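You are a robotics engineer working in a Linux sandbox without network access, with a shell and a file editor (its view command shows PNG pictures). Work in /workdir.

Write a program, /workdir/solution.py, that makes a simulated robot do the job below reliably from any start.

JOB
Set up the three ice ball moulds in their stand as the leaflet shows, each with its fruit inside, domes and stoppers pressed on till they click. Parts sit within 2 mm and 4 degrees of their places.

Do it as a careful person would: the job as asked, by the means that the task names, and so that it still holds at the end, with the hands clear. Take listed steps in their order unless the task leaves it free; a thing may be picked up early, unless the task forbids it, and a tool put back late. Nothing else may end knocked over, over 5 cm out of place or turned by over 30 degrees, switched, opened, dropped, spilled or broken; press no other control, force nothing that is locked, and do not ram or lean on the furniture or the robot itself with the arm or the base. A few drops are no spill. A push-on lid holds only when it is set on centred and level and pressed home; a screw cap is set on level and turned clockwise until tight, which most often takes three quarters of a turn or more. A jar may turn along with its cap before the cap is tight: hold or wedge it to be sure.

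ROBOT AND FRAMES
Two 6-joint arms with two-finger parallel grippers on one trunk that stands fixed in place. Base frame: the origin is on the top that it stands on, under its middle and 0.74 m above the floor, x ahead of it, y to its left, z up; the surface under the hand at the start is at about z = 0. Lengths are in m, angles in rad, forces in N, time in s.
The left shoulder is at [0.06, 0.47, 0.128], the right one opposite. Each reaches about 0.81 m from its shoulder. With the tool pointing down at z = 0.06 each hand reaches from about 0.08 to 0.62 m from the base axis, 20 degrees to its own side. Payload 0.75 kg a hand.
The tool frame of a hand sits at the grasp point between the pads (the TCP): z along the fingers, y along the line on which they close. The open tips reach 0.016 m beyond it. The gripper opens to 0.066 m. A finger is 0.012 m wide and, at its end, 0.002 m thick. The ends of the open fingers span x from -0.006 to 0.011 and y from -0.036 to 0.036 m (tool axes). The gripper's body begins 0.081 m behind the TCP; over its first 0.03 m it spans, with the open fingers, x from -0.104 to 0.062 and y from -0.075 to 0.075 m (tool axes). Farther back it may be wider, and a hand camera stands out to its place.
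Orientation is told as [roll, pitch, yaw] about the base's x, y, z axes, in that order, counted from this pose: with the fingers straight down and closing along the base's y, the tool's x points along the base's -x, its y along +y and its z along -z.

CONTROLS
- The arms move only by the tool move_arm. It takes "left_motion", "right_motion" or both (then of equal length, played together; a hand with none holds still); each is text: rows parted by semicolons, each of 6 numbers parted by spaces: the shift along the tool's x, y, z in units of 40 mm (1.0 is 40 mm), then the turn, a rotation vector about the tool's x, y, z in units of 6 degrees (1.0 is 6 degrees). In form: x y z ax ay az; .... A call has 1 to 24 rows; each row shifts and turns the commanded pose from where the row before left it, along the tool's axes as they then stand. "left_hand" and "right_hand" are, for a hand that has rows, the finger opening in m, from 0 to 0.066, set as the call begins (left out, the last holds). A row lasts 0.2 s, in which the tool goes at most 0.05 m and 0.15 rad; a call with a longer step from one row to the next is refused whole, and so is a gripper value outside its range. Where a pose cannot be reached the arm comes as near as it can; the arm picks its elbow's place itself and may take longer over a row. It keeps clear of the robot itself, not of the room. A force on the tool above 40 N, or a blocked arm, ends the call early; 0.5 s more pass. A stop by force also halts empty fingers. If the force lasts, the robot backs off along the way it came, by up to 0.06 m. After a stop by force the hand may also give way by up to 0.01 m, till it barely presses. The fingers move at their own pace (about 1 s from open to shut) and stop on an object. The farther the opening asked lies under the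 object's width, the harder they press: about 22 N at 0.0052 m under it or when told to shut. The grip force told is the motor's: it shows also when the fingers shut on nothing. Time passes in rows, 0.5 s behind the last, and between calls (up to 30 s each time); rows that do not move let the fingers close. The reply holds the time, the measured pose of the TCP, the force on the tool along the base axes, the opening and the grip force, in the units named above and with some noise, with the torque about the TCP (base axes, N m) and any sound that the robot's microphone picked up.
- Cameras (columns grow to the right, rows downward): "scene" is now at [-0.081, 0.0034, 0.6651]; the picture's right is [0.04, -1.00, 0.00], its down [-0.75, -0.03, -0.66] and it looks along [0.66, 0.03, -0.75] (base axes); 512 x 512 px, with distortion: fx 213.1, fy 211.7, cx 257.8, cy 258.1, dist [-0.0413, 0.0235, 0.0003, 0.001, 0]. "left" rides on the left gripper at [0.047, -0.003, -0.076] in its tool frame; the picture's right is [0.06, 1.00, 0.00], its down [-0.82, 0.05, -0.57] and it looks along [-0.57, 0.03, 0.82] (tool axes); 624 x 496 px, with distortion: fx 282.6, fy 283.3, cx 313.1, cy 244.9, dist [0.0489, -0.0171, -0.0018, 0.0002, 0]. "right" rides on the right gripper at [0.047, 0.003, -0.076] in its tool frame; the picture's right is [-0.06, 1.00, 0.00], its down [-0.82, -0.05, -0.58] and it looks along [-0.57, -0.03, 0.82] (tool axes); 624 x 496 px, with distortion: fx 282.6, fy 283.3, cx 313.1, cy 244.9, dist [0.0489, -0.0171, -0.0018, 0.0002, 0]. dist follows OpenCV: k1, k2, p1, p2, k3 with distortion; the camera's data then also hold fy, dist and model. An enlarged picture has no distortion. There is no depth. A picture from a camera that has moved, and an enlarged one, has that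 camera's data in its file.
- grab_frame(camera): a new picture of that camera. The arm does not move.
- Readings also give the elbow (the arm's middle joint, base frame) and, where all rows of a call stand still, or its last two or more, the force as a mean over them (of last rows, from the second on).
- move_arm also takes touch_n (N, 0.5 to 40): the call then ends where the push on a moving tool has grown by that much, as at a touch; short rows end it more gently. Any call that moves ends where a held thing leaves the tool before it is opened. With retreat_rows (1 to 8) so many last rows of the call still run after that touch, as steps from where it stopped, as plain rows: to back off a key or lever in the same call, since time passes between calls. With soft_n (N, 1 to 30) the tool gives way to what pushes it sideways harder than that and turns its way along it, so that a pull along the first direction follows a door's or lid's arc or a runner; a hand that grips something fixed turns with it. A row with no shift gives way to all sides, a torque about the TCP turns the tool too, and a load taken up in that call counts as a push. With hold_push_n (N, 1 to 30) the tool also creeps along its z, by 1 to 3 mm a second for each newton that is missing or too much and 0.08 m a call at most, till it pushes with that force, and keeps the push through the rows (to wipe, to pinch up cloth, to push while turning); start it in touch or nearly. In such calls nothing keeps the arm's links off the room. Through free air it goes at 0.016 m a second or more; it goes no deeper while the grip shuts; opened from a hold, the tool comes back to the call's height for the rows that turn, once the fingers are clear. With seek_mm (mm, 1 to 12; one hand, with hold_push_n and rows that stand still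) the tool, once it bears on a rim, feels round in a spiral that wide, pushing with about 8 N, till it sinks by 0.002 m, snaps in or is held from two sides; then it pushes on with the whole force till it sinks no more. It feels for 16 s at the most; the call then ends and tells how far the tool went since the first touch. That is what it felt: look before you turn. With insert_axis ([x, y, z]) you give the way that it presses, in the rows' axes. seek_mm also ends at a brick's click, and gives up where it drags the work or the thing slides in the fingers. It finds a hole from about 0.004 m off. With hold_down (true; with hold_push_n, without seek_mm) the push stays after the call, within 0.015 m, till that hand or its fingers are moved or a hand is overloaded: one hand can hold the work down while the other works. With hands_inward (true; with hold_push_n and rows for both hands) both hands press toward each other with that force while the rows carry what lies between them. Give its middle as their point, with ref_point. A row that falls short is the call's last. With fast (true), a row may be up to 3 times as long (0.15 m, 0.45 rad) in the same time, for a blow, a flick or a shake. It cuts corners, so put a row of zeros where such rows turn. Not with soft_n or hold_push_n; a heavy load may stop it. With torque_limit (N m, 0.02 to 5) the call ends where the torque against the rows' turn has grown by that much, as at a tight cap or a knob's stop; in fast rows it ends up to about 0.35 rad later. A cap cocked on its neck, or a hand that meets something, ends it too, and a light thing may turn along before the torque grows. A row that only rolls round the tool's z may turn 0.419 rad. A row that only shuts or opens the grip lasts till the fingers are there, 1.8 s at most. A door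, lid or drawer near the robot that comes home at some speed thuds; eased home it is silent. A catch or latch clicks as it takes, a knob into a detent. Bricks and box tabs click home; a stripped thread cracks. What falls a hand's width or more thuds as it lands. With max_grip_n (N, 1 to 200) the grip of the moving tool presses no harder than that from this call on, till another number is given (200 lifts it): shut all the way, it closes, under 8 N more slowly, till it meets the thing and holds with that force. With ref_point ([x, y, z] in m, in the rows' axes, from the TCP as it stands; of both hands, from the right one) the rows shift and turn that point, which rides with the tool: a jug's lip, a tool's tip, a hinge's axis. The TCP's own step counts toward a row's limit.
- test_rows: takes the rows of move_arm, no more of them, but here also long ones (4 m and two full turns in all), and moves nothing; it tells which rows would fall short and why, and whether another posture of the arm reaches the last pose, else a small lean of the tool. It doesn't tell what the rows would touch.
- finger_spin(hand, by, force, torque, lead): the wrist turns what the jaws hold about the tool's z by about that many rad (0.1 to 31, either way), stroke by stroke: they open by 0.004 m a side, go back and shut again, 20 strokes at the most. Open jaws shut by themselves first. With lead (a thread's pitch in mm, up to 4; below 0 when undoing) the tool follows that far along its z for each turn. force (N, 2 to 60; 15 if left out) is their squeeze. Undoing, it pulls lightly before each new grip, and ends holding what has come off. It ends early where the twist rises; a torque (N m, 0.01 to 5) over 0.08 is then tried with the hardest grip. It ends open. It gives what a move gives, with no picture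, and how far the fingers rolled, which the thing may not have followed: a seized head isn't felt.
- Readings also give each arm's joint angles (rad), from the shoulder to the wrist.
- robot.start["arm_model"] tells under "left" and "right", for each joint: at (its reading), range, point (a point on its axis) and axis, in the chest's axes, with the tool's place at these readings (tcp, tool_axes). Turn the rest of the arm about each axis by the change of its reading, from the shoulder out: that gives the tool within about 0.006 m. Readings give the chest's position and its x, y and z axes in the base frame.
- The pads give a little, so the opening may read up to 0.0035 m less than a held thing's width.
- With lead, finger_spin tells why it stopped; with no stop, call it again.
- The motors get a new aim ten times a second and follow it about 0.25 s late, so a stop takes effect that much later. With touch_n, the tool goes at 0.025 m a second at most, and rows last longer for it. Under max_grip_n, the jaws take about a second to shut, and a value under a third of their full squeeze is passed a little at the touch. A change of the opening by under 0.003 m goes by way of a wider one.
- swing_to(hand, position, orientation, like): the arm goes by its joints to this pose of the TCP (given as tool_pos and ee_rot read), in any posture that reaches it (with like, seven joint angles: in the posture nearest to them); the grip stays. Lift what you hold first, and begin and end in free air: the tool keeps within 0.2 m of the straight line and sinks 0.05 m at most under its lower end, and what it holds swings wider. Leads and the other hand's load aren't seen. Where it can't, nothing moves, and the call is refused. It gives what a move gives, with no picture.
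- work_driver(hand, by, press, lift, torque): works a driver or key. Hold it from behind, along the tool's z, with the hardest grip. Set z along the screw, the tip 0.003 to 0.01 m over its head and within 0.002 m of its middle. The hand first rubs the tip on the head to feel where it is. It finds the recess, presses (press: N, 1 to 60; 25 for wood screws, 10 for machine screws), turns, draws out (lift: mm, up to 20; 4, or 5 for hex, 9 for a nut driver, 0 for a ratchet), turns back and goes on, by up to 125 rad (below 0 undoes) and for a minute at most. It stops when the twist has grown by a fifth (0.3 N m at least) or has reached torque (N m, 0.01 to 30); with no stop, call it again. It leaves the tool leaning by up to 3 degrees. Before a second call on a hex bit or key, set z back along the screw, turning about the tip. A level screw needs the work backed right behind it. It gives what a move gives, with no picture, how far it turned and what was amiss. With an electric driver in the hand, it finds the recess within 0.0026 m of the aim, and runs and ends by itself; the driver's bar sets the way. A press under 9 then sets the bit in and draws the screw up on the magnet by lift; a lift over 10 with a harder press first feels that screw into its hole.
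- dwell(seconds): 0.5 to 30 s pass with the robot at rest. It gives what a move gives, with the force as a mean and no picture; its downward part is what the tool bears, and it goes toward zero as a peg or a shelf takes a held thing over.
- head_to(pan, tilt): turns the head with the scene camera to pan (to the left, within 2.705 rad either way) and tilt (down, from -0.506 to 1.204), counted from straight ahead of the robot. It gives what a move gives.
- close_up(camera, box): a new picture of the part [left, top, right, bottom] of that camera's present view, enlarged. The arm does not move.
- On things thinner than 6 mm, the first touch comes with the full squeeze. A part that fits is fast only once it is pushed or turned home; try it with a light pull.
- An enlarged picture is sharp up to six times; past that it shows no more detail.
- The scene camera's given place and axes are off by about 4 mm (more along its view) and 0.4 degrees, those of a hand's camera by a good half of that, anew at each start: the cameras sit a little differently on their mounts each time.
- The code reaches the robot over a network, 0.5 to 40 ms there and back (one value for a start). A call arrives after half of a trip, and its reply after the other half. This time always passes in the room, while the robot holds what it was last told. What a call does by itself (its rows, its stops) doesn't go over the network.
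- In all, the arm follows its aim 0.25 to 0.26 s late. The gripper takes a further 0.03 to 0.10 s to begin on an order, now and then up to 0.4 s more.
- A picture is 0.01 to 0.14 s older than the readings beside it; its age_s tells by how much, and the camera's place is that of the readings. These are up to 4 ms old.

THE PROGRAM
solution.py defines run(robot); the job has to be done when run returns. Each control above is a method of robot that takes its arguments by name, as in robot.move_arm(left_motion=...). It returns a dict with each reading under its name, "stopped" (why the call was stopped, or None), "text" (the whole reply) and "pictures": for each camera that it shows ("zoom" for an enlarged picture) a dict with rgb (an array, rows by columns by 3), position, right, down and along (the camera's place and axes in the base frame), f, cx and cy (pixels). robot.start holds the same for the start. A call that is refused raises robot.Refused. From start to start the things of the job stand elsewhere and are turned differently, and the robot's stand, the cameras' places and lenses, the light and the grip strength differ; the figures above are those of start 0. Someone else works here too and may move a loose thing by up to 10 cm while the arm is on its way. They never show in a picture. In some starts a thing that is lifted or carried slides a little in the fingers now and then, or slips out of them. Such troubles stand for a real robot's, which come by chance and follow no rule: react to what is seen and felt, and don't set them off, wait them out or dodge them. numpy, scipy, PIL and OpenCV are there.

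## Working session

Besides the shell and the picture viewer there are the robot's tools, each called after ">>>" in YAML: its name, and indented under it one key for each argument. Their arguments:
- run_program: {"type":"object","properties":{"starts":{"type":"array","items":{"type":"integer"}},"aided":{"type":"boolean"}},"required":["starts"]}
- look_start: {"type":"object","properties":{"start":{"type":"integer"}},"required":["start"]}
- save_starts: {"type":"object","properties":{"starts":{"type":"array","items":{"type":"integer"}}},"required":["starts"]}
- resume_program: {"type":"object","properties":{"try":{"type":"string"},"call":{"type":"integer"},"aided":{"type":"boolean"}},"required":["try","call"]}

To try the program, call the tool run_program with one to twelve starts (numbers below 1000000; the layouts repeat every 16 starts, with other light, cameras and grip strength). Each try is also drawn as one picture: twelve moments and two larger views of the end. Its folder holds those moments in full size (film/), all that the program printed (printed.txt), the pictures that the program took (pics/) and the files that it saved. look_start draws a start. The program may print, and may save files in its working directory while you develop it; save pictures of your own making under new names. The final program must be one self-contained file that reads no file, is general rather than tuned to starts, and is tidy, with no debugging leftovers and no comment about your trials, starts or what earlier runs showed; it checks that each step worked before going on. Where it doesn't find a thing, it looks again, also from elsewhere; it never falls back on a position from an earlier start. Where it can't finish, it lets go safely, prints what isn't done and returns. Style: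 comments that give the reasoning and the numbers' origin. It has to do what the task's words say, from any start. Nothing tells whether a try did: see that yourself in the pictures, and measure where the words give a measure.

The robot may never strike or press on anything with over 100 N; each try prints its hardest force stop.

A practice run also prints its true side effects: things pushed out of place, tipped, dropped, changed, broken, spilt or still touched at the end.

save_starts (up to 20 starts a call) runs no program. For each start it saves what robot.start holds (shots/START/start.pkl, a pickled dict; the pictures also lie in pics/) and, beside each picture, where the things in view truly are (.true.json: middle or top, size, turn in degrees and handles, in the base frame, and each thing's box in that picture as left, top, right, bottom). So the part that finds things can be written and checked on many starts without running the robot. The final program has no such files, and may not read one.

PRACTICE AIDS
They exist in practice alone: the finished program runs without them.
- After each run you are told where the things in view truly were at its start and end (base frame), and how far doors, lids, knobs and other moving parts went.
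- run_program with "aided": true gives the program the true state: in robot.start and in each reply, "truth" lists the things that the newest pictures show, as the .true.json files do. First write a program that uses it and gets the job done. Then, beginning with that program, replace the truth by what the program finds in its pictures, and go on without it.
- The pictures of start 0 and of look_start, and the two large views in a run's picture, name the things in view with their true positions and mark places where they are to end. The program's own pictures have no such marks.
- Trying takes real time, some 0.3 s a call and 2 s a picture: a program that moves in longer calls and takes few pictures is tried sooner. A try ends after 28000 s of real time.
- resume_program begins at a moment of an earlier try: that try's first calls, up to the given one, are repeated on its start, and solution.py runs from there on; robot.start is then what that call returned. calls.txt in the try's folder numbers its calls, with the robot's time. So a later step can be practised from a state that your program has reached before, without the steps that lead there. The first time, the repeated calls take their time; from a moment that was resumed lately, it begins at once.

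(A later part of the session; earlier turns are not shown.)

```bash
cd /workdir && cat dev/src/a_base.py dev/src/c_arm.py
```

```text
import collections
import contextlib
import copy
import itertools

import cv2
import numpy as np
from scipy.optimize import least_squares
from scipy.spatial.transform import Rotation

MM = 0.001
DEG = np.pi / 180
UP = np.array([0.0, 0.0, 1.0])
TOOL_DOWN = np.diag([-1.0, 1.0, -1.0])    # the tool's axes at roll = pitch = yaw = 0


class Trouble(Exception):
    """A step did not work; the caller looks again and retries."""


# ---------------------------------------------------------------- poses (4 x 4, base frame)

def unit(vector):
    vector = np.asarray(vector, float)
    return vector / np.maximum(np.linalg.norm(vector, axis=-1, keepdims=True), 1e-12)


def turn(rotation_vector):
    return cv2.Rodrigues(np.asarray(rotation_vector, float))[0]


def turn_vector(rotation):
    return Rotation.from_matrix(rotation).as_rotvec()


def pose_of(position=(0, 0, 0), rotation=np.eye(3)):
    pose = np.eye(4)
    pose[:3, :3], pose[:3, 3] = rotation, position
    return pose


def inverse(pose):
    return pose_of(-pose[:3, :3].T @ pose[:3, 3], pose[:3, :3].T)


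def apply(pose, points):
    return np.asarray(points) @ pose[:3, :3].T + pose[:3, 3]


def shifted(pose, shift):
    return pose_of(pose[:3, 3] + shift, pose[:3, :3])


def angle_between(a, b):
    return np.arctan2(np.linalg.norm(np.cross(a, b)), np.dot(a, b))


def turn_onto(a, b):
    """The shortest rotation that takes direction a to direction b."""
    normal = np.cross(a, b)
    if np.linalg.norm(normal) < 1e-9:
        normal = np.cross(a, [0.6, 0.8, 0.1])
    return turn(unit(normal) * angle_between(a, b))


def gap_between(a, b):
    """Distance and angle between two poses."""
    return np.linalg.norm(a[:3, 3] - b[:3, 3]), np.linalg.norm(turn_vector(a[:3, :3].T @ b[:3, :3]))


def blend(a, b, share):
    rotation = a[:3, :3] @ turn(share * turn_vector(a[:3, :3].T @ b[:3, :3]))
    return pose_of(a[:3, 3] + share * (b[:3, 3] - a[:3, 3]), rotation)


def heading(azimuth):
    return np.array([np.cos(azimuth), np.sin(azimuth), 0.0])


def circle(count):
    """Points on the unit circle about z."""
    angles = np.arange(count) * 2 * np.pi / count
    return np.c_[np.cos(angles), np.sin(angles), np.zeros(count)]


def wrapped(angle):
    return (angle + np.pi) % (2 * np.pi) - np.pi

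# ---------------------------------------------------------------- the arms

ROW_SHIFT, ROW_TURN = 0.04, 6 * DEG       # the units of a row of move_arm
FULL_OPEN = 0.066
WALL_Y = -0.595                           # the room's wall, just beyond the right shoulder
# Joint friction and sag, from commands against readings: how far a command has to lead a joint
# whose angle rises, or one whose angle falls (rad).
LEAD_RISING = np.array([1, -3, -3, 3, 3, 3]) * 1e-3
LEAD_FALLING = np.array([-6, -34, -15, -2, -3, -7]) * 1e-3
PLAY = np.array([12, 10, 12, 16, 16, 12]) * 1e-3     # a step back by this much crosses a gear's play


class Arm:
    """One arm with its gripper.

    Joints are waist, shoulder, elbow, forearm roll, wrist pitch and wrist roll. Poses given to
    the moves are true poses. `offsets` (true joint angles minus read ones) and `shift`, both learnt
    from pictures of the stand, turn them into readings, and `lead` turns those into commands.
    """

    def __init__(self, robot, side):
        self.robot, self.side = robot, side
        model = robot.start["arm_model"][side]
        chest = np.array(robot.start["chest position"])
        points = np.array(model["point"]) + chest
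        sense = np.sign(model["axis"][0][2])
        self.senses = np.array([sense, 1, 1, sense, 1, sense])
        self.limits = np.sort(np.delete(model["range"], 2, axis=0) * self.senses[:, None], axis=1)
        self.shoulder, elbow, wrist = points[1], points[3], points[5]
        self.upper_arm = np.linalg.norm(elbow - self.shoulder)
        self.forearm = np.linalg.norm(wrist - elbow)
        self.hand = np.linalg.norm(model["tcp"] + chest - wrist)
        # The upper arm is cranked: the elbow lies this angle ahead of the shoulder's reading.
        reach = (elbow - self.shoulder) @ heading(sense * model["at"][0])
        self.crank = np.arctan2(reach, elbow[2] - self.shoulder[2]) - model["at"][1]
        self.offsets, self.shift, self.lead = np.zeros(6), np.zeros(3), np.zeros(6)
        self.ways = None                  # the joints' directions in the last settling
        self.clicks = 0
        self.note(robot.start)
        # Rows count from the commanded pose, which is known exactly only from a swing to a stop.
        self.command, self.exact = self.reading, False

    def note(self, reply):
        self.joints = np.delete(reply[self.side + "_joint angles"], 2) * self.senses
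        self.opening = reply[self.side + "_gripper_width"]
        self.force = np.array(reply[self.side + "_ft_force"])
        rotation = Rotation.from_euler("xyz", reply[self.side + "_ee_rot"]).as_matrix()
        self.reading = pose_of(reply[self.side + "_tool_pos"], rotation @ TOOL_DOWN)
        self.clicks += any(sound in str(reply.get("heard")) for sound in ("snap", "click"))

    # -- kinematics

    def forward(self, joints):
        across = np.array([0.0, 1.0, 0.0])
        waist = turn(UP * joints[0])
        elbow = self.shoulder + waist @ turn(across * (joints[1] + self.crank))[:, 2] * self.upper_arm
        forearm = waist @ turn(across * (joints[1] + joints[2]))
        tool = forearm @ turn(UP * joints[3]) @ turn(across * joints[4]) @ turn(UP * joints[5])
        return pose_of(elbow + forearm[:, 2] * self.forearm + tool[:, 2] * self.hand, tool)

    def solve(self, pose):
        """Joint angles for a pose, elbow up; a pose out of reach gives the stretched arm."""
        wrist = pose[:3, 3] - pose[:3, 2] * self.hand - self.shoulder
        cosine = np.clip((wrist @ wrist - self.upper_arm ** 2 - self.forearm ** 2)
                         / (2 * self.upper_arm * self.forearm), -1, 1)
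        bend = np.arccos(cosine)
        waist = np.arctan2(wrist[1], wrist[0])
        lean = (np.arctan2(np.hypot(wrist[0], wrist[1]), wrist[2])
                - np.arctan2(self.forearm * np.sin(bend), self.upper_arm + self.forearm * cosine))
        rest = (turn(UP * waist) @ turn([0, lean + bend, 0])).T @ pose[:3, :3]
        return np.array([waist, lean - self.crank, bend + self.crank, np.arctan2(rest[1, 2], rest[0, 2]),
                         np.arccos(np.clip(rest[2, 2], -1, 1)), np.arctan2(rest[2, 1], -rest[2, 0])])

    def strain(self, joints):
        """0 for an easy posture, growing toward awkward ones, infinite for those not to be taken."""
        # The back of the upper arm swings out behind the shoulder when the hand comes near.
        back = 0.3 * np.sin(joints[1]) - 0.02 * np.cos(joints[1])
        back_y = self.shoulder[1] + back * np.sin(joints[0]) - 0.03 * abs(np.cos(joints[0]))
        bend = joints[2] - self.crank
        margins = np.r_[joints - self.limits[:, 0], self.limits[:, 1] - joints]
        if back_y < WALL_Y or margins.min() < 0.13 or bend < 0.4 or joints[4] < 0.3 or abs(joints[3]) > 1.5:
            return np.inf
        # A nearly straight elbow or wrist follows its command badly.
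        return (4 * max(0, 0.9 - bend) ** 2 + 4 * max(0, 0.7 - joints[4]) ** 2
                + 10 * max(0, 0.3 - margins.min()) + 0.3 * joints[3] ** 2 + 0.02 * joints[5] ** 2)

    def pose_at(self, joints):
        return shifted(self.forward(joints + self.offsets), self.shift)

    def joints_for(self, pose):
        return self.solve(shifted(pose, -self.shift)) - self.offsets

    def raised(self, joints, height):
        """The joints with the tool lifted to that height at least; at a joint's limit, it leans or falls short."""
        pose = self.pose_at(joints)
        lifted = joints + wrapped(self.joints_for(shifted(pose, UP * max(0, height - pose[2, 3]))) - joints)
        least = np.maximum(self.limits[:, 0] + 0.08, [-np.inf, -np.inf, self.crank + 0.3, -np.inf, 0.2, -np.inf])
        return np.clip(lifted, least, self.limits[:, 1] - 0.08)

    @property
    def pose(self):
        """Where the tool is believed to be."""
        return self.pose_at(self.joints)

    # -- moves

    def rows(self, poses):
        steps = [inverse(a) @ b for a, b in zip([self.command] + poses, poses)]
        rows = [np.r_[step[:3, 3] / ROW_SHIFT, turn_vector(step[:3, :3]) / ROW_TURN] for step in steps]
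        return {self.side + "_motion": ";".join(" ".join(f"{value:.5f}" for value in row) for row in rows)}

    def play(self, poses, opening=None, **options):
        """Send the commanded poses as one row each; returns why the arm stopped, or None."""
        if opening is not None:
            options[self.side + "_hand"] = float(np.clip(opening, 0, FULL_OPEN))
        for first in range(0, len(poses), 24):
            batch = poses[first:first + 24]
            reply = self.robot.move_arm(**self.rows(batch), **options)
            self.note(reply)
            self.command = batch[-1]
            if reply["stopped"] or "out of reach" in reply["text"] or "hold_push_n" in options:
                self.command, self.exact, self.lead, self.ways = self.reading, False, np.zeros(6), None
                return reply["stopped"] or "it is not where it was sent"
        return None

    def allows(self, poses):
        """Whether the controller, which also keeps the robot off itself, would go through these poses."""
        stations = [self.joints_for(pose) for pose in poses]
        stations = list(np.linspace(self.joints, stations[0], 5)[1:-1]) + stations
        reply = self.robot.test_rows(**self.rows([self.forward(joints) for joints in stations]))
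        return not reply.get(self.side + " hand would fall short")

    def poses_along(self, commands, stride):
        """Commanded poses that pass the given joint angles, within the limits of a row."""
        poses, joints = [], self.solve(self.command)
        for command in commands:
            fine = [self.forward(q) for q in np.linspace(joints, command, 5)]
            need = max(max(shift / stride, angle / 0.135) for shift, angle in map(gap_between, fine, fine[1:]))
            count = int(np.ceil(4 * need - 1e-3))
            poses += [self.forward(q) for q in np.linspace(joints, command, count + 1)[1:]]
            joints = command
        return poses or [self.command]

    def swing(self, pose):
        """An absolute move in free air; after it the commanded pose is known again."""
        self.lead, self.ways = (LEAD_RISING + LEAD_FALLING) / 2, None
        joints = self.joints_for(pose) + self.lead
        command = self.forward(joints)
        angles = Rotation.from_matrix(command[:3, :3] @ TOOL_DOWN).as_euler("xyz")
        reply = self.robot.swing_to(hand=self.side, position=command[:3, 3].tolist(), orientation=angles.tolist(),
                                    like=np.insert(joints * self.senses, 2, 0).tolist())
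        self.note(reply)
        self.command, self.exact = (self.reading, False) if reply["stopped"] else (command, True)

    def follow(self, poses, stride=0.045, **options):
        """Pass the poses by the joints, leading each joint by its friction."""
        commands, joints, self.ways = [], self.joints, None
        for goal in map(self.joints_for, poses):
            step = goal - joints
            lead = np.where(np.abs(step) < 3e-3, self.lead, np.where(step > 0, LEAD_RISING, LEAD_FALLING))
            if np.abs(lead - self.lead).max() > 8e-3:
                commands.append(joints + lead)
            commands.append(goal + lead)
            joints, self.lead = goal, lead
        stopped = self.play(self.poses_along(commands, stride), **options)
        if stopped:
            raise Trouble(f"the {self.side} arm was stopped on its way: {stopped}")

    def settle(self, pose, way_in, **options):
        """Come to the pose with each joint last moving as it will on the way further in.

        Friction and gear play then stand the same after every such approach and all through the
        next move, so what a picture shows here can be corrected to about a millimetre.
        """
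        goal = self.joints_for(pose)
        if self.ways is None:
            self.ways = np.where(self.joints_for(shifted(pose, 0.02 * way_in)) - goal > -2e-3, 1, -1)
            self.lead = np.where(self.ways > 0, LEAD_RISING, LEAD_FALLING)
        back = self.joints_for(shifted(pose, -0.008 * way_in)) - self.ways * PLAY
        commands = [back + self.lead - self.ways * (LEAD_RISING - LEAD_FALLING), back + self.lead]
        approach = [self.forward(goal + self.lead + share * (back - goal)) for share in (0.6, 0.3, 0.1, 0, 0, 0)]
        stopped = self.play(self.poses_along(commands, 0.02) + approach, **options)
        if stopped:
            raise Trouble(f"the {self.side} arm was stopped near its goal: {stopped}")
        self.lead = self.solve(self.command) - self.joints

    def slide(self, pose, stride=0.005, **options):
        """A short straight move that keeps the present lead; returns why it stopped, or None."""
        goal = self.forward(self.joints_for(pose) + self.lead)
        shift, angle = gap_between(self.command, goal)
        count = max(1, int(np.ceil(max(shift / stride, angle / 0.06))))
        return self.play([blend(self.command, goal, (k + 1) / count) for k in range(count)], **options)

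    def seek(self, way_in, force):
        """Feel round in a spiral until the held thing sinks in, and then push it home."""
        self.play([self.command] * 2, hold_push_n=force, seek_mm=4, insert_axis=(self.pose[:3, :3].T @ way_in).tolist())

    def grip(self, opening, **options):
        self.play([self.command], opening, **options)
```

```bash
cd /workdir && cat dev/src/f_plan.py
```

```text
# ---------------------------------------------------------------- choosing how to hold a part

# height: where on the part's axis the pads meet it; bite: how far from the fingertips that is;
# width: of the part there; lean: how far the tool may lean off the part's axis when it is set in;
# entry: how far it goes into what takes it. The heights keep the fingertips 3 mm or more above
# the socket's ring, the dome's shoulder and the dome's neck.
Grip = collections.namedtuple("Grip", "height bite width lean entry")
GRIPS = {"cup": Grip(27 * MM, 8 * MM, 57 * MM, 30 * DEG, 14 * MM),
         "fruit": Grip(None, 5 * MM, None, 20 * DEG, 32 * MM),
         "dome": Grip(35.5 * MM, 4.5 * MM, 22 * MM, 35 * DEG, 7 * MM),
         "stopper": Grip(17 * MM, 4 * MM, 17.6 * MM, 50 * DEG, 8.8 * MM)}
SPINS = [pose_of(rotation=turn(UP * angle)) for angle in np.arange(0, 360, 15) * DEG]
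LEANS = np.arange(-180, 180, 10) * DEG
HOVER = 60 * MM                           # from this far back the hand's camera sees a part whole
RELAY_COST = 5                            # of setting a part down on the way, against strain and crowding


def grip_point(part):
    return part.shape.middle if part.kind == "fruit" else UP * GRIPS[part.kind].height


def grip_width(part):
    return GRIPS[part.kind].width or part.shape.height


def open_width(part):
    return min(FULL_OPEN, grip_width(part) + 14 * MM)


def holding(part, lean):
    """The tool's pose in the part's frame: closing across its axis, and leaning about that line."""
    rotation = turn([0, lean, 0]) @ TOOL_DOWN
    return pose_of(grip_point(part) - rotation @ (TIPS - UP * GRIPS[part.kind].bite), rotation)


def backed(pose, distance):
    return shifted(pose, -distance * pose[:3, 2])


def squared(part):
    """The part's pose, turned about its own axis so that its y is level."""
    axis = UP if part.kind == "fruit" else part.pose[:3, 2]
    if part.kind == "stopper":            # it rests only upright, on its head or flat on its side
        resting = UP * np.sign(axis[2]) if abs(axis[2]) > 0.7 else unit(axis * [1, 1, 0])
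        axis = resting if angle_between(axis, resting) < 12 * DEG else axis
    level = unit(np.cross(UP, axis)) if abs(axis[2]) < np.cos(DEG) else unit(np.cross(axis, [1, 0, 0]))
    rotation = np.column_stack([np.cross(level, axis), level, axis])
    return pose_of(part.middle - rotation @ part.shape.middle, rotation)


def spun(hand, frame, hold, relief, opening):
    """The tool poses, as (cost, pose), that hold a part at `frame`; it is round, so there are many."""
    points = hand_outline(opening)
    room = 1 * MM + 0.07 * (0.016 - points[:, 2])        # pose errors grow with the distance from the tips
    options = []
    for pose in (frame @ spin @ hold for spin in SPINS):
        tilt = angle_between(pose[:3, 2], -UP)
        if tilt < 56 * DEG:
            cost = hand.strain(hand.joints_for(pose)) + 0.5 * hand.strain(hand.joints_for(backed(pose, HOVER)))
            if cost < np.inf:
                placed = apply(pose, points)
                gaps = np.minimum(relief.clearance(placed), placed[:, 2]) - room
                crowding = 0.08 * np.square(ramp(gaps, 10 * MM, 0)).sum() + 2 * max(0, -gaps.min() / MM)
                options.append((cost + crowding + (tilt / (35 * DEG)) ** 2, pose))
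    return options


def cheapest(options):
    return min((option[0] for option in options), default=np.inf)


def first_allowed(options):
    """The cheapest (cost, pose, hand) that the controller accepts, or None."""
    refused = []
    for cost, pose, hand in sorted(options, key=lambda option: option[0]):
        if cost < 25 and len(refused) < 12 and not any(
                other is hand and gap_between(pose, bad)[1] < 20 * DEG for bad, other in refused):
            if hand.allows([shifted(backed(pose, HOVER), 0.04 * UP), backed(pose, HOVER), pose]):
                return cost, pose, hand
            dbg('  refused', hand.side, cost, hand.joints_for(pose))  #DBG
            refused.append((pose, hand))
    return None


def seat_options(bench, relief, hand, part, hold):
    """The ways for this hand to set the part in, held thus."""
    lean = angle_between(hold[:3, 2], -UP)
    if lean > GRIPS[part.kind].lean + 6 * DEG:
        return []
    frame = bench.stand @ bench.seat(part)
    # With a fruit the fingers go into the cup, so the hand is checked as it passes the rim.
    above = UP * GRIPS["fruit"].entry * (part.kind == "fruit")
    return [(cost + 0.5 * (lean / GRIPS[part.kind].lean) ** 2, shifted(pose, -above), hand)
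            for cost, pose in spun(hand, shifted(frame, above), hold, relief, open_width(part))]


def pick_options(bench, hand, part):
    """The ways for this hand to take the part, with the cost of getting it home from there."""
    relief, options = bench.relief(without=part), []
    direct = {lean: cheapest(seat_options(bench, relief, hand, part, holding(part, lean))) for lean in LEANS}
    for lean in LEANS:
        # A fruit has no axis, so how it is taken does not bind how it is set in.
        onward = min(direct.values()) if part.kind == "fruit" else direct[lean]
        # The tool can turn a part by about 90 degrees in one go: a head-down one is first laid on its side.
        turns = 1 if abs(lean) < 51 * DEG else 2 if abs(lean) < 141 * DEG else np.inf
        onward = min(onward, turns * RELAY_COST + (lean / (45 * DEG)) ** 2 * 0.3)
        if onward < np.inf:
            options += [(cost + onward, pose, hand)
                        for cost, pose in spun(hand, squared(part), holding(part, lean), relief, open_width(part))]
    return options


def holds_of(hand):
    """The tool's pose in the held part's frame; a fruit has no axis, and allows any."""
    part = hand.held
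    if part.kind != "fruit":
        return [inverse(hand.grasp)]
    centre = apply(hand.grasp, part.shape.middle)
    rotations = [holding(part, lean)[:3, :3] for lean in np.arange(-20, 21, 10) * DEG]
    return [pose_of(part.shape.middle - rotation @ centre, rotation) for rotation in rotations]


def relay_options(bench, relief, hand, hands):
    """The ways to set the held part down on a free spot, from where some hand gets it home."""
    part, holds = hand.held, holds_of(hand)
    spots = np.array([[x, y, 0] for x in np.arange(0.1, 0.48, 0.02) for y in np.arange(-0.24, 0.34, 0.02)])
    room = np.minimum(relief.clearance(spots) - part.shape.radius, 0.045)
    merit = room / 0.01 - np.linalg.norm(spots - bench.stand[:3, 3], axis=1) / 0.15
    chosen = []
    for spot in spots[np.argsort(-merit)][np.sort(-merit) < 0]:
        if len(chosen) < 6 and all(np.linalg.norm(spot - other) > 0.07 for other in chosen):
            chosen.append(spot)
    if angle_between(holds[0][:3, 2], -UP) < 56 * DEG:
        stances = [pose_of()]
    else:                                 # it can only be laid on its side
        stances = [pose_of(UP * part.shape.radius, turn_onto(UP, out)) for out in circle(8)]
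    upright = holding(part, 0)
    finishers = [(cheapest(seat_options(bench, relief, other, part, upright)), other) for other in hands]
    options = []
    for spot in chosen:
        onward = min(cost + cheapest(spun(other, pose_of(spot), upright, relief, open_width(part)))
                     for cost, other in finishers)
        options += [(cost + min(onward, 10), pose, hand) for stance in stances for hold in holds
                    for cost, pose in spun(hand, shifted(stance, spot), hold, relief, open_width(part))]
    return options


def way_over(hand, corners, relief, opening):
    """Poses up, by the joints past the corners, and down to the last: as low as the things allow.

    A load is carried low, so that it has not far to fall. Returns None if there is no such way.
    """
    stations, points = [hand.joints] + [hand.joints_for(corner) for corner in corners], hand.outline(max(opening, hand.opening))
    room, stride = (0.018, 0.02) if hand.held else (0.028, 0.04)
    # Beside something tall, the ends may have less room than that at any height.
    ends = np.stack([apply(shifted(end, UP * (0.33 - end[2, 3])), points) for end in (hand.pose, corners[-1])])
    room = np.clip(relief.clearance(ends).min() - 0.004, 0.006, room)
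    for height in np.arange(min(pose[2, 3] for pose in corners + [hand.pose]), 0.34, 0.008):
        tops = [hand.raised(joints, height) for joints in stations]
        way = tops[:1]
        for first, last in zip(tops, tops[1:]):
            count = max(1.2 * gap_between(hand.pose_at(first), hand.pose_at(last))[0] / stride, np.abs(last - first).max() / 0.12)
            way += [hand.raised(joints, height) for joints in np.linspace(first, last, int(count) + 2)[1:]]
        placed = np.stack([apply(hand.pose_at(joints), points) for joints in way])
        if min(relief.clearance(placed).min(), placed[..., 2].min()) > room:
            up, down = ([hand.raised(joints, level) for level in np.arange(pose[2, 3], height - 0.02, 0.04)[1:]]
                        for joints, pose in ((stations[0], hand.pose), (stations[-1], corners[-1])))
            return [hand.pose_at(joints) for joints in up + way + down[::-1]] + corners[-1:]
    return None


def way_to(bench, hand, goal, opening):
    """The way to the goal. A load goes along the stand's side, and not over the other moulds."""
    relief, here, routes = bench.relief(), hand.pose, [[]]
    if hand.held:
        start, end = (apply(inverse(bench.stand), pose[:3, 3]) for pose in (here, goal))
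        lane = PLATE_HALF[0] + hand.held.shape.radius + 0.022
        corner_y = np.clip(start[1], -PLATE_HALF[1] - 0.02, PLATE_HALF[1] + 0.02)
        for x in (-lane, lane):
            routes += [[[x, end[1], start[2]]], [[x, corner_y, start[2]], [x, end[1], start[2]]]]
    ways = []
    for route in routes:
        # The tool turns on the way there, and then moves in without turning.
        turned = [hand.pose_at(joints) for joints in np.linspace(hand.joints, hand.joints_for(goal), len(route) + 1)[1:]]
        corners = [pose_of(apply(bench.stand, spot), pose[:3, :3]) for spot, pose in zip(route, turned)]
        if all(hand.strain(hand.joints_for(corner)) < 4 for corner in corners):
            poses = way_over(hand, corners + [goal], relief, opening)
            if poses:
                places = np.array([pose[:3, 3] for pose in poses])
                over_things = relief.clearance(places * [1, 1, 0] + 0.022 * UP) < 0.006 + (
                    hand.held.shape.radius / 2 if hand.held else 0)
                ways.append((len(poses) + 5 * over_things.sum() + 1000 * places[:, 2].max(), poses))
    if not ways:
        raise Trouble(f"the {hand.side} hand has no clear way")
    dbg('  ways', [round(w[0]) for w in ways])  #DBG
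    return min(ways, key=lambda way: way[0])[1]


def viewpoints(hand, relief, point, distance):
    """Tool poses, as (cost, pose, hand), from which the hand's camera looks down at the point."""
    return [(cost, pose, hand) for lean in np.array([0, -15, 15, 30]) * DEG
            for cost, pose in spun(hand, pose_of(point), backed(pose_of(rotation=turn([0, lean, 0]) @ TOOL_DOWN), distance),
                                   relief, FULL_OPEN)]
```

```bash
cd /workdir && cat dev/src/g_job.py
```

```text
# ---------------------------------------------------------------- the job

ATTEMPTS = 9                              # for each part, set-downs on the way included
AWKWARD = 4                               # the cost of a plan that tilts the hand far or sets the part down


class Job:
    def __init__(self, robot):
        self.robot, self.bench = robot, Bench(robot)
        self.hands = [Hand(robot, side) for side in ("left", "right")]

    # -- getting about

    def go(self, hand, goal, opening=None):
        for other in self.hands:
            if other is not hand:
                self.park(other)
        self.move(hand, goal, opening)

    def move(self, hand, goal, opening=None):
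        if not hand.exact:
            clear = hand.pose_at(hand.raised(hand.joints, hand.pose[2, 3] + 0.03))
            with contextlib.suppress(Trouble):
                hand.follow([clear])
            hand.swing(clear)
        hand.follow(way_to(self.bench, hand, goal, opening or 0), stride=0.025 if hand.held else 0.045, opening=opening)

    def park(self, hand):
        if gap_between(hand.pose, hand.rest)[0] > 0.05:
            self.move(hand, hand.rest)

    def calibrate(self, hand):
        """Learn the arm's reading errors from pictures of the stand, taken in several postures."""
        bench, sights = self.bench, []
        hand.align_camera()
        side = np.sign(hand.shoulder[1])
        for y, height, roll in ((0.07, 0.13, 0), (0.0, 0.11, 1.4), (0.06, 0.09, -1.4), (0.0, 0.12, -2.6),
                                (0.03, 0.1, 0.7), (0.05, 0.11, -0.7), (0.03, 0.12, 2.4)):
            joints = hand.joints_for(pose_of(apply(bench.stand, [0, side * y, height]), TOOL_DOWN))
            pose = hand.pose_at(np.r_[joints[:5], roll])
            self.go(hand, pose)
            hand.settle(pose, -UP)
            spread, reach = ([0.004] * 3 + [0.02] * 3, 0.008) if sights else ([0.012] * 3 + [0.06] * 3, 0.02)
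            seen, _, quality = fit_stand(hand.look(), bench.stand, bench.mounted(), spread, reach)
            dbg('cal', hand.side, quality, (seen - bench.stand)[:3, 3] / MM, turn_vector(seen[:3, :3] @ bench.stand[:3, :3].T) / DEG)  #DBG
            if quality > 0.4:
                sights.append((hand.joints, bench.stand @ inverse(seen) @ hand.pose))
                if hand.learn(sights) < 3 and len(sights) >= 4:
                    dbg('  learnt', hand.learn(sights), hand.offsets * 1000, hand.shift / MM)  #DBG
                    hand.calibrated = True
                    return
        hand.learn([])
        raise Trouble(f"the {hand.side} camera does not make out the stand")

    # -- finding a part

    def look_at(self, point, distance, unlike=None):
        """Bring a hand's camera over the point, from another side than the pose `unlike`."""
        relief = self.bench.relief()
        options = [option for hand in self.hands for option in viewpoints(hand, relief, point, distance)]
        choice = first_allowed([(cost + 2 * (unlike is not None and pose[:3, 0] @ unlike[:3, 0] > -0.3), pose, hand)
                                for cost, pose, hand in options])
        if choice:
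            self.go(choice[2], choice[1], FULL_OPEN)
            return choice[2]
        return None

    def search(self, part):
        """Whether a part that the survey missed is found: on its seat, enlarged, or by the hands."""
        bench = self.bench
        seat = (bench.stand @ bench.seat(part))[:3, 3] + UP * part.shape.height
        if part.lost_at is not None:
            hand = self.look_at(seat, HOVER)
            if hand and bench.inspect(hand.look(), part):
                return True
        last = bench.stand[:3, 3] if part.lost_at is None else part.lost_at * [1, 1, 0]
        for hand in self.hands:
            self.park(hand)
        tiles = [np.array([x, y, 0]) for x in (0.1, 0.3, 0.5) for y in np.arange(-0.5, 0.6, 0.2)]
        tiles.sort(key=lambda tile: np.linalg.norm(tile - last))
        for tile in [last] + tiles:
            view = bench.scene_view(rectangle(tile, (0.13, 0.13)))
            if bench.pick_out(view, part, 0.005, tile):
                return True
        pose = None
        for spot in [last, last] + [apply(bench.stand, [0.02, y, 0]) for y in (0.04, -0.04) * 2] + tiles:
            hand = self.look_at(spot, 0.16, pose)
            if hand:
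                pose = hand.pose
                if bench.pick_out(hand.look(), part, 0.008, spot):
                    return True
        return False

    def spot(self, hand, part):
        """Find the part anew with the hand's camera."""
        bench, expected = self.bench, part.middle
        if bench.is_on_seat(part):
            found = bench.inspect(hand.look(), part)
        else:
            view = hand.look(NEAR_VIEW)
            found = bench.pick_out(view, part, 0.008, expected, 0.04)
            if found:
                dbg('  spot', (part.middle - expected) / MM, angle_between(part.pose[:3, 2], UP) / DEG)  #DBG
                show(view, [(part.pose, part.edges(apply(inverse(part.pose), view.eye)))])  #DBG
        if not found:
            part.pose, part.lost_at = None, expected
            raise Trouble(f"the {part.name} is not where it was seen")

    # -- taking it

    def hover_over(self, part):
        """Bring the best placed hand over the part; returns it and its pose for the grasp."""
        looking = None
        for _ in range(6):
            options = []
            for hand in self.hands:
                for cost, pose, _ in pick_options(self.bench, hand, part):
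                    if looking:           # changing hand or posture has to be worth it
                        cost += 0.5 * gap_between(pose, hand.pose)[1] if hand is looking else 1.5
                    cost += sum(gap_between(pose, tried)[1] < 25 * DEG for tried in part.grasps)
                    options.append((cost, pose, hand))
            if not looking and cheapest(options) > AWKWARD:
                # Before going to such lengths, make sure from above how it lies.
                looking = self.look_at(part.middle, HOVER + part.shape.height / 2)
                if looking:
                    self.spot(looking, part)
                    continue
            choice = first_allowed(options)
            if choice is None:
                raise Trouble(f"no hand gets at the {part.name}")
            cost, pose, hand = choice
            dbg(' plan', hand.side, cost, 'tilt', angle_between(pose[:3, 2], -UP) / DEG, 'lean', angle_between(pose[:3, 2], -squared(part)[:3, 2]) / DEG, hand.joints_for(pose))  #DBG
            shift, angle = gap_between(hand.pose, backed(pose, HOVER))
            if hand is looking and shift < 0.025 and angle < 18 * DEG:
                part.grasps.append(pose)
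                return hand, pose
            self.go(hand, backed(pose, HOVER), FULL_OPEN)
            self.spot(hand, part)
            looking = hand
        raise Trouble(f"the {part.name} looks different from each side")

    def pick(self, part):
        """Close a hand on the part; returns that hand."""
        hand, pose = self.hover_over(part)
        point = grip_point(part)
        # Line up with the fingertips just short of the part, and check once more where it lies.
        short = TIPS[2] - np.vstack(part.shape.placed(inverse(pose) @ part.pose))[:, 2].min() + 6 * MM
        for _ in range(5):
            hand.settle(backed(pose, short), pose[:3, 2], opening=open_width(part))
            if self.bench.is_on_seat(part):       # there it merges with its mould from so near
                break
            view, before = hand.look(NEAR_VIEW), squared(part)
            part.pose, _ = refine(view, before, part.edges, point, [0.003, 0.003, 0.001] + [3 * DEG] * 3, narrowing(12))
            show(view, [(part.pose, part.edges(apply(inverse(part.pose), view.eye)))])  #DBG
            outline = part.borne_out(view, part.pose)[0]
            if outline.sum() < 0.4 * len(outline) + 3:
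                part.pose, part.lost_at = None, part.middle
                raise Trouble(f"the {part.name} has moved")
            pose = shifted(pose, apply(part.pose, point) - apply(before, point))
            miss = apply(inverse(hand.pose), backed(pose, short)[:3, 3])
            dbg('  near', outline.mean(), (apply(part.pose, point) - apply(before, point)) / MM, 'miss', miss / MM)  #DBG
            if np.abs(miss[:2]).max() < 1.7 * MM:
                break
        # Whatever happens from here on, the part has to be looked for again.
        lying, part.pose, part.lost_at, part.clicked = squared(part), None, part.middle, False
        stopped = hand.slide(pose, touch_n=12)
        dbg('  down', stopped, apply(inverse(hand.pose), pose[:3, 3]) / MM, hand.force)  #DBG
        if stopped:
            raise Trouble(f"the fingers met something at the {part.name}")
        hand.grip(0, max_grip_n=8 if part.kind == "fruit" else 200)
        dbg('  width', hand.opening / MM, grip_width(part) / MM)  #DBG
        if not -4.5 * MM < hand.opening - grip_width(part) < 1.5 * MM:
            hand.grip(open_width(part))
            raise Trouble(f"the fingers did not close on the {part.name}")
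        # The pads have centred it between them.
        grasp = inverse(hand.pose) @ lying
        rotation = turn_onto(grasp[:3, 2], grasp[:3, 2] * [1, 0, 1]) @ grasp[:3, :3]
        hand.held, hand.grasp = part, pose_of(apply(grasp, point) * [1, 0, 1] - rotation @ point, rotation)
        return hand

    # -- setting it in

    def let_go(self, hand, opening, way_out):
        hand.held.lost_at, hand.held = hand.pose[:3, 3], None
        hand.grip(opening)
        hand.follow([shifted(hand.pose, distance * way_out) for distance in (0.025, HOVER)], stride=0.02)

    def line_up(self, hand, pose):
        """Hold the part just over its seat, true to the stand as the hand's camera sees it.

        Returns the tool's pose with the part home, and the direction in.
        """
        bench, part = self.bench, hand.held
        entry, stand = GRIPS[part.kind].entry, bench.stand
        for attempt in range(7):
            gap = 4 * MM if attempt else 16 * MM
            hand.settle(shifted(pose, stand[:3, 2] * (entry + gap)), -stand[:3, 2])
            view = hand.look()
            hand.see_held(view, blends=part.kind == "stopper")
            stand, _, quality = fit_stand(view, stand, bench.mounted(), [0.003] * 3 + [0.012] * 3, 0.004)
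            show(view, [(stand, stand_edges(apply(inverse(stand), view.eye), bench.mounted()))], same=True)  #DBG
            if quality < 0.35:
                raise Trouble("the stand is not where it was seen")
            seat, now = stand @ bench.seat(part), hand.pose @ hand.grasp
            if part.kind == "fruit":
                foot = apply(now, part.shape.middle) - UP * part.shape.radius
                tilt, home = 0, shifted(now, seat[:3, 3] - foot)
            else:
                foot, tilt = now[:3, 3], angle_between(now[:3, 2], seat[:3, 2])
                home = pose_of(seat[:3, 3], turn_onto(now[:3, 2], seat[:3, 2]) @ now[:3, :3])
            pose, miss = home @ inverse(hand.grasp), apply(inverse(seat), foot)
            dbg('  line', quality, (apply(stand, SOCKETS[part.colour]) - apply(bench.stand, SOCKETS[part.colour])) / MM, turn_vector(stand[:3, :3] @ bench.stand[:3, :3].T) / DEG, 'miss', (miss - UP * (entry + gap)) / MM, tilt / DEG)  #DBG
            # The chamfers take up 2.3 mm (stopper) to 3.5 mm (dome); the way in adds about one.
            leeway = (0.8 if part.kind == "stopper" else 1.2) + 0.15 * attempt
            if attempt and np.linalg.norm(miss[:2]) < leeway * MM and tilt < 2 * DEG:
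                return pose, -stand[:3, 2]
        raise Trouble(f"the {part.name} does not come true over its seat")

    def press(self, hand, pose, way_in):
        """Push the held part in until a cup has arrived or the others click; returns whether so."""
        part, clicks = hand.held, hand.clicks

        def height():
            return (pose - hand.pose)[:3, 3] @ way_in

        def is_home():
            # A cup that is caught on its socket's rim stands 11 mm high or more.
            return hand.clicks > clicks or part.kind == "cup" and height() < 5.5 * MM

        try:
            # The arm is soft: each millimetre that it is held up adds about a newton.
            for aim in np.arange(GRIPS[part.kind].entry - 3 * MM, -6.5 * MM, -4 * MM):
                stopped = hand.slide(shifted(pose, -way_in * aim), stride=0.003)
                dbg('   press', aim / MM, stopped, (hand.pose - pose)[:3, 3] / MM, hand.force, is_home())  #DBG
                if stopped or hand.clicks > clicks or height() > aim + 4 * MM or part.kind == "cup" and height() < 1.5 * MM:
                    break
            # Silicone clings to a chamfer, and more force would only rock the part in the pads.
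            for force in (10, 16):
                if not is_home():
                    hand.seek(way_in, force)
                    dbg('   seek', force, (hand.pose - pose)[:3, 3] / MM, hand.force, is_home(), self.robot.log[-1][2]['stopped'])  #DBG
        finally:
            part.clicked = hand.clicks > clicks
        return is_home()

    def set_in(self, hand, pose):
        """Returns whether the part is in place afterwards."""
        part = hand.held
        for _ in range(3):
            self.go(hand, shifted(pose, UP * (GRIPS[part.kind].entry + 22 * MM)))
            pose, way_in = self.line_up(hand, pose)
            if part.kind == "fruit":
                # The fingers fit into the cup until the fruit is 12 mm over the bowl's bottom.
                hand.slide(shifted(pose, -way_in * 12 * MM))
                self.let_go(hand, grip_width(part) + 4 * MM, -way_in)
                hand.grip(FULL_OPEN)
                break
            if self.press(hand, pose, way_in):
                self.let_go(hand, open_width(part), -hand.pose[:3, 2])
                break
            hand.slide(shifted(pose, -way_in * (GRIPS[part.kind].entry + 12 * MM)))
        else:
            raise Trouble(f"the {part.name} does not go in")
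        dbg(self.bench.inspect(hand.look(), part)) if part.clicked else 0  #DBG
        return part.clicked or self.bench.inspect(hand.look(), part) and self.bench.is_home(part)

    def set_down(self, hand):
        """Set the held part down on a free spot, from where the next grasp can take it home."""
        part = hand.held
        choice = first_allowed(relay_options(self.bench, self.bench.relief(), hand, self.hands))
        dbg(' relay', choice and (choice[0], choice[1][:3, 3]))  #DBG
        if choice is None:
            raise Trouble(f"there is nowhere to set the {part.name} down")
        lying = choice[1] @ hand.grasp
        self.go(hand, shifted(choice[1], 0.025 * UP))
        with contextlib.suppress(Trouble):
            hand.see_held(hand.look())
        pose = lying @ inverse(hand.grasp)
        hand.settle(shifted(pose, 0.01 * UP), -UP)
        hand.slide(shifted(pose, -2 * MM * UP), stride=0.003)
        dbg('  set down', (hand.pose - pose)[:3, 3] / MM, hand.force)  #DBG
        self.let_go(hand, open_width(part), -hand.pose[:3, 2])

    def deliver(self, hand):
        """Take the held part to its seat, if this hand can; returns whether it is in place."""
        bench, part = self.bench, hand.held
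        hand.follow([shifted(hand.pose, 0.025 * UP)], stride=0.015)
        hand.see_held(hand.look())
        relief = bench.relief()
        options = [option for hold in holds_of(hand) for option in seat_options(bench, relief, hand, part, hold)]
        choice = first_allowed([option for option in options if option[0] < RELAY_COST + 1])
        dbg(' seat', cheapest(options), choice and hand.joints_for(choice[1]))  #DBG
        if choice:
            return self.set_in(hand, choice[1])
        self.set_down(hand)
        return False

    def mount(self, part):
        """One attempt to get the part home, from wherever it is; returns whether it is there."""
        bench = self.bench
        if part.pose is None:
            if not (self.search(part) or part.clicked):
                raise Trouble(f"the {part.name} is nowhere to be seen")
        elif bench.is_on_seat(part):
            hand = self.look_at(part.middle, HOVER + part.shape.height / 2)
            if hand:
                self.spot(hand, part)
        if part.clicked and (part.pose is None or bench.is_on_seat(part)):
            return True
        return part.kind in ("cup", "fruit") and bench.is_home(part) or self.deliver(self.pick(part))

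    # -- the whole

    def clear_away(self):
        """Put down what is held, and park both hands."""
        for hand in self.hands:
            if hand.held:
                try:
                    self.set_down(hand)
                except (Trouble, self.robot.Refused):
                    if hand.held:         # lower it onto whatever lies beneath
                        relief, points = self.bench.relief(), apply(hand.pose, hand.outline(hand.opening))
                        drop = min(point[2] - relief.height_at(point) for point in points)
                        hand.slide(shifted(hand.pose, -UP * max(0, drop - 2 * MM)))
                        self.let_go(hand, open_width(hand.held), UP)
        for hand in self.hands:
            self.park(hand)

    def prepare(self):
        """Clear the view, look the table over, and calibrate the arms the first time."""
        self.clear_away()
        self.bench.survey()
        for hand in self.hands:
            if not hand.calibrated:
                self.calibrate(hand)

    def do(self):
        """Work through the parts in the leaflet's order: cups, fruit, domes, stoppers."""
        bench, attempts = self.bench, collections.Counter()
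        for hand in self.hands:
            hand.swing(hand.rest)
        while attempts[None] < ATTEMPTS:
            part = None
            try:
                self.prepare()
                part = next((part for part in bench.loose if bench.is_due(part) and attempts[part] < ATTEMPTS), None)
                if part is None:
                    return
                dbg('==', part.name)  #DBG
                if self.mount(part):
                    bench.placed.append(part)
                    continue
            except (Trouble, self.robot.Refused) as trouble:
                print(f"Looking again: {trouble}.")
                dbg('!!', trouble)  #DBG
            attempts[part] += 1


def run(robot):
    job = Job(robot)
    job.do()
    missing = [part.name for part in job.bench.loose]
    print("Not in place: " + ", ".join(missing) + "." if missing else "All three moulds are set up.")
```

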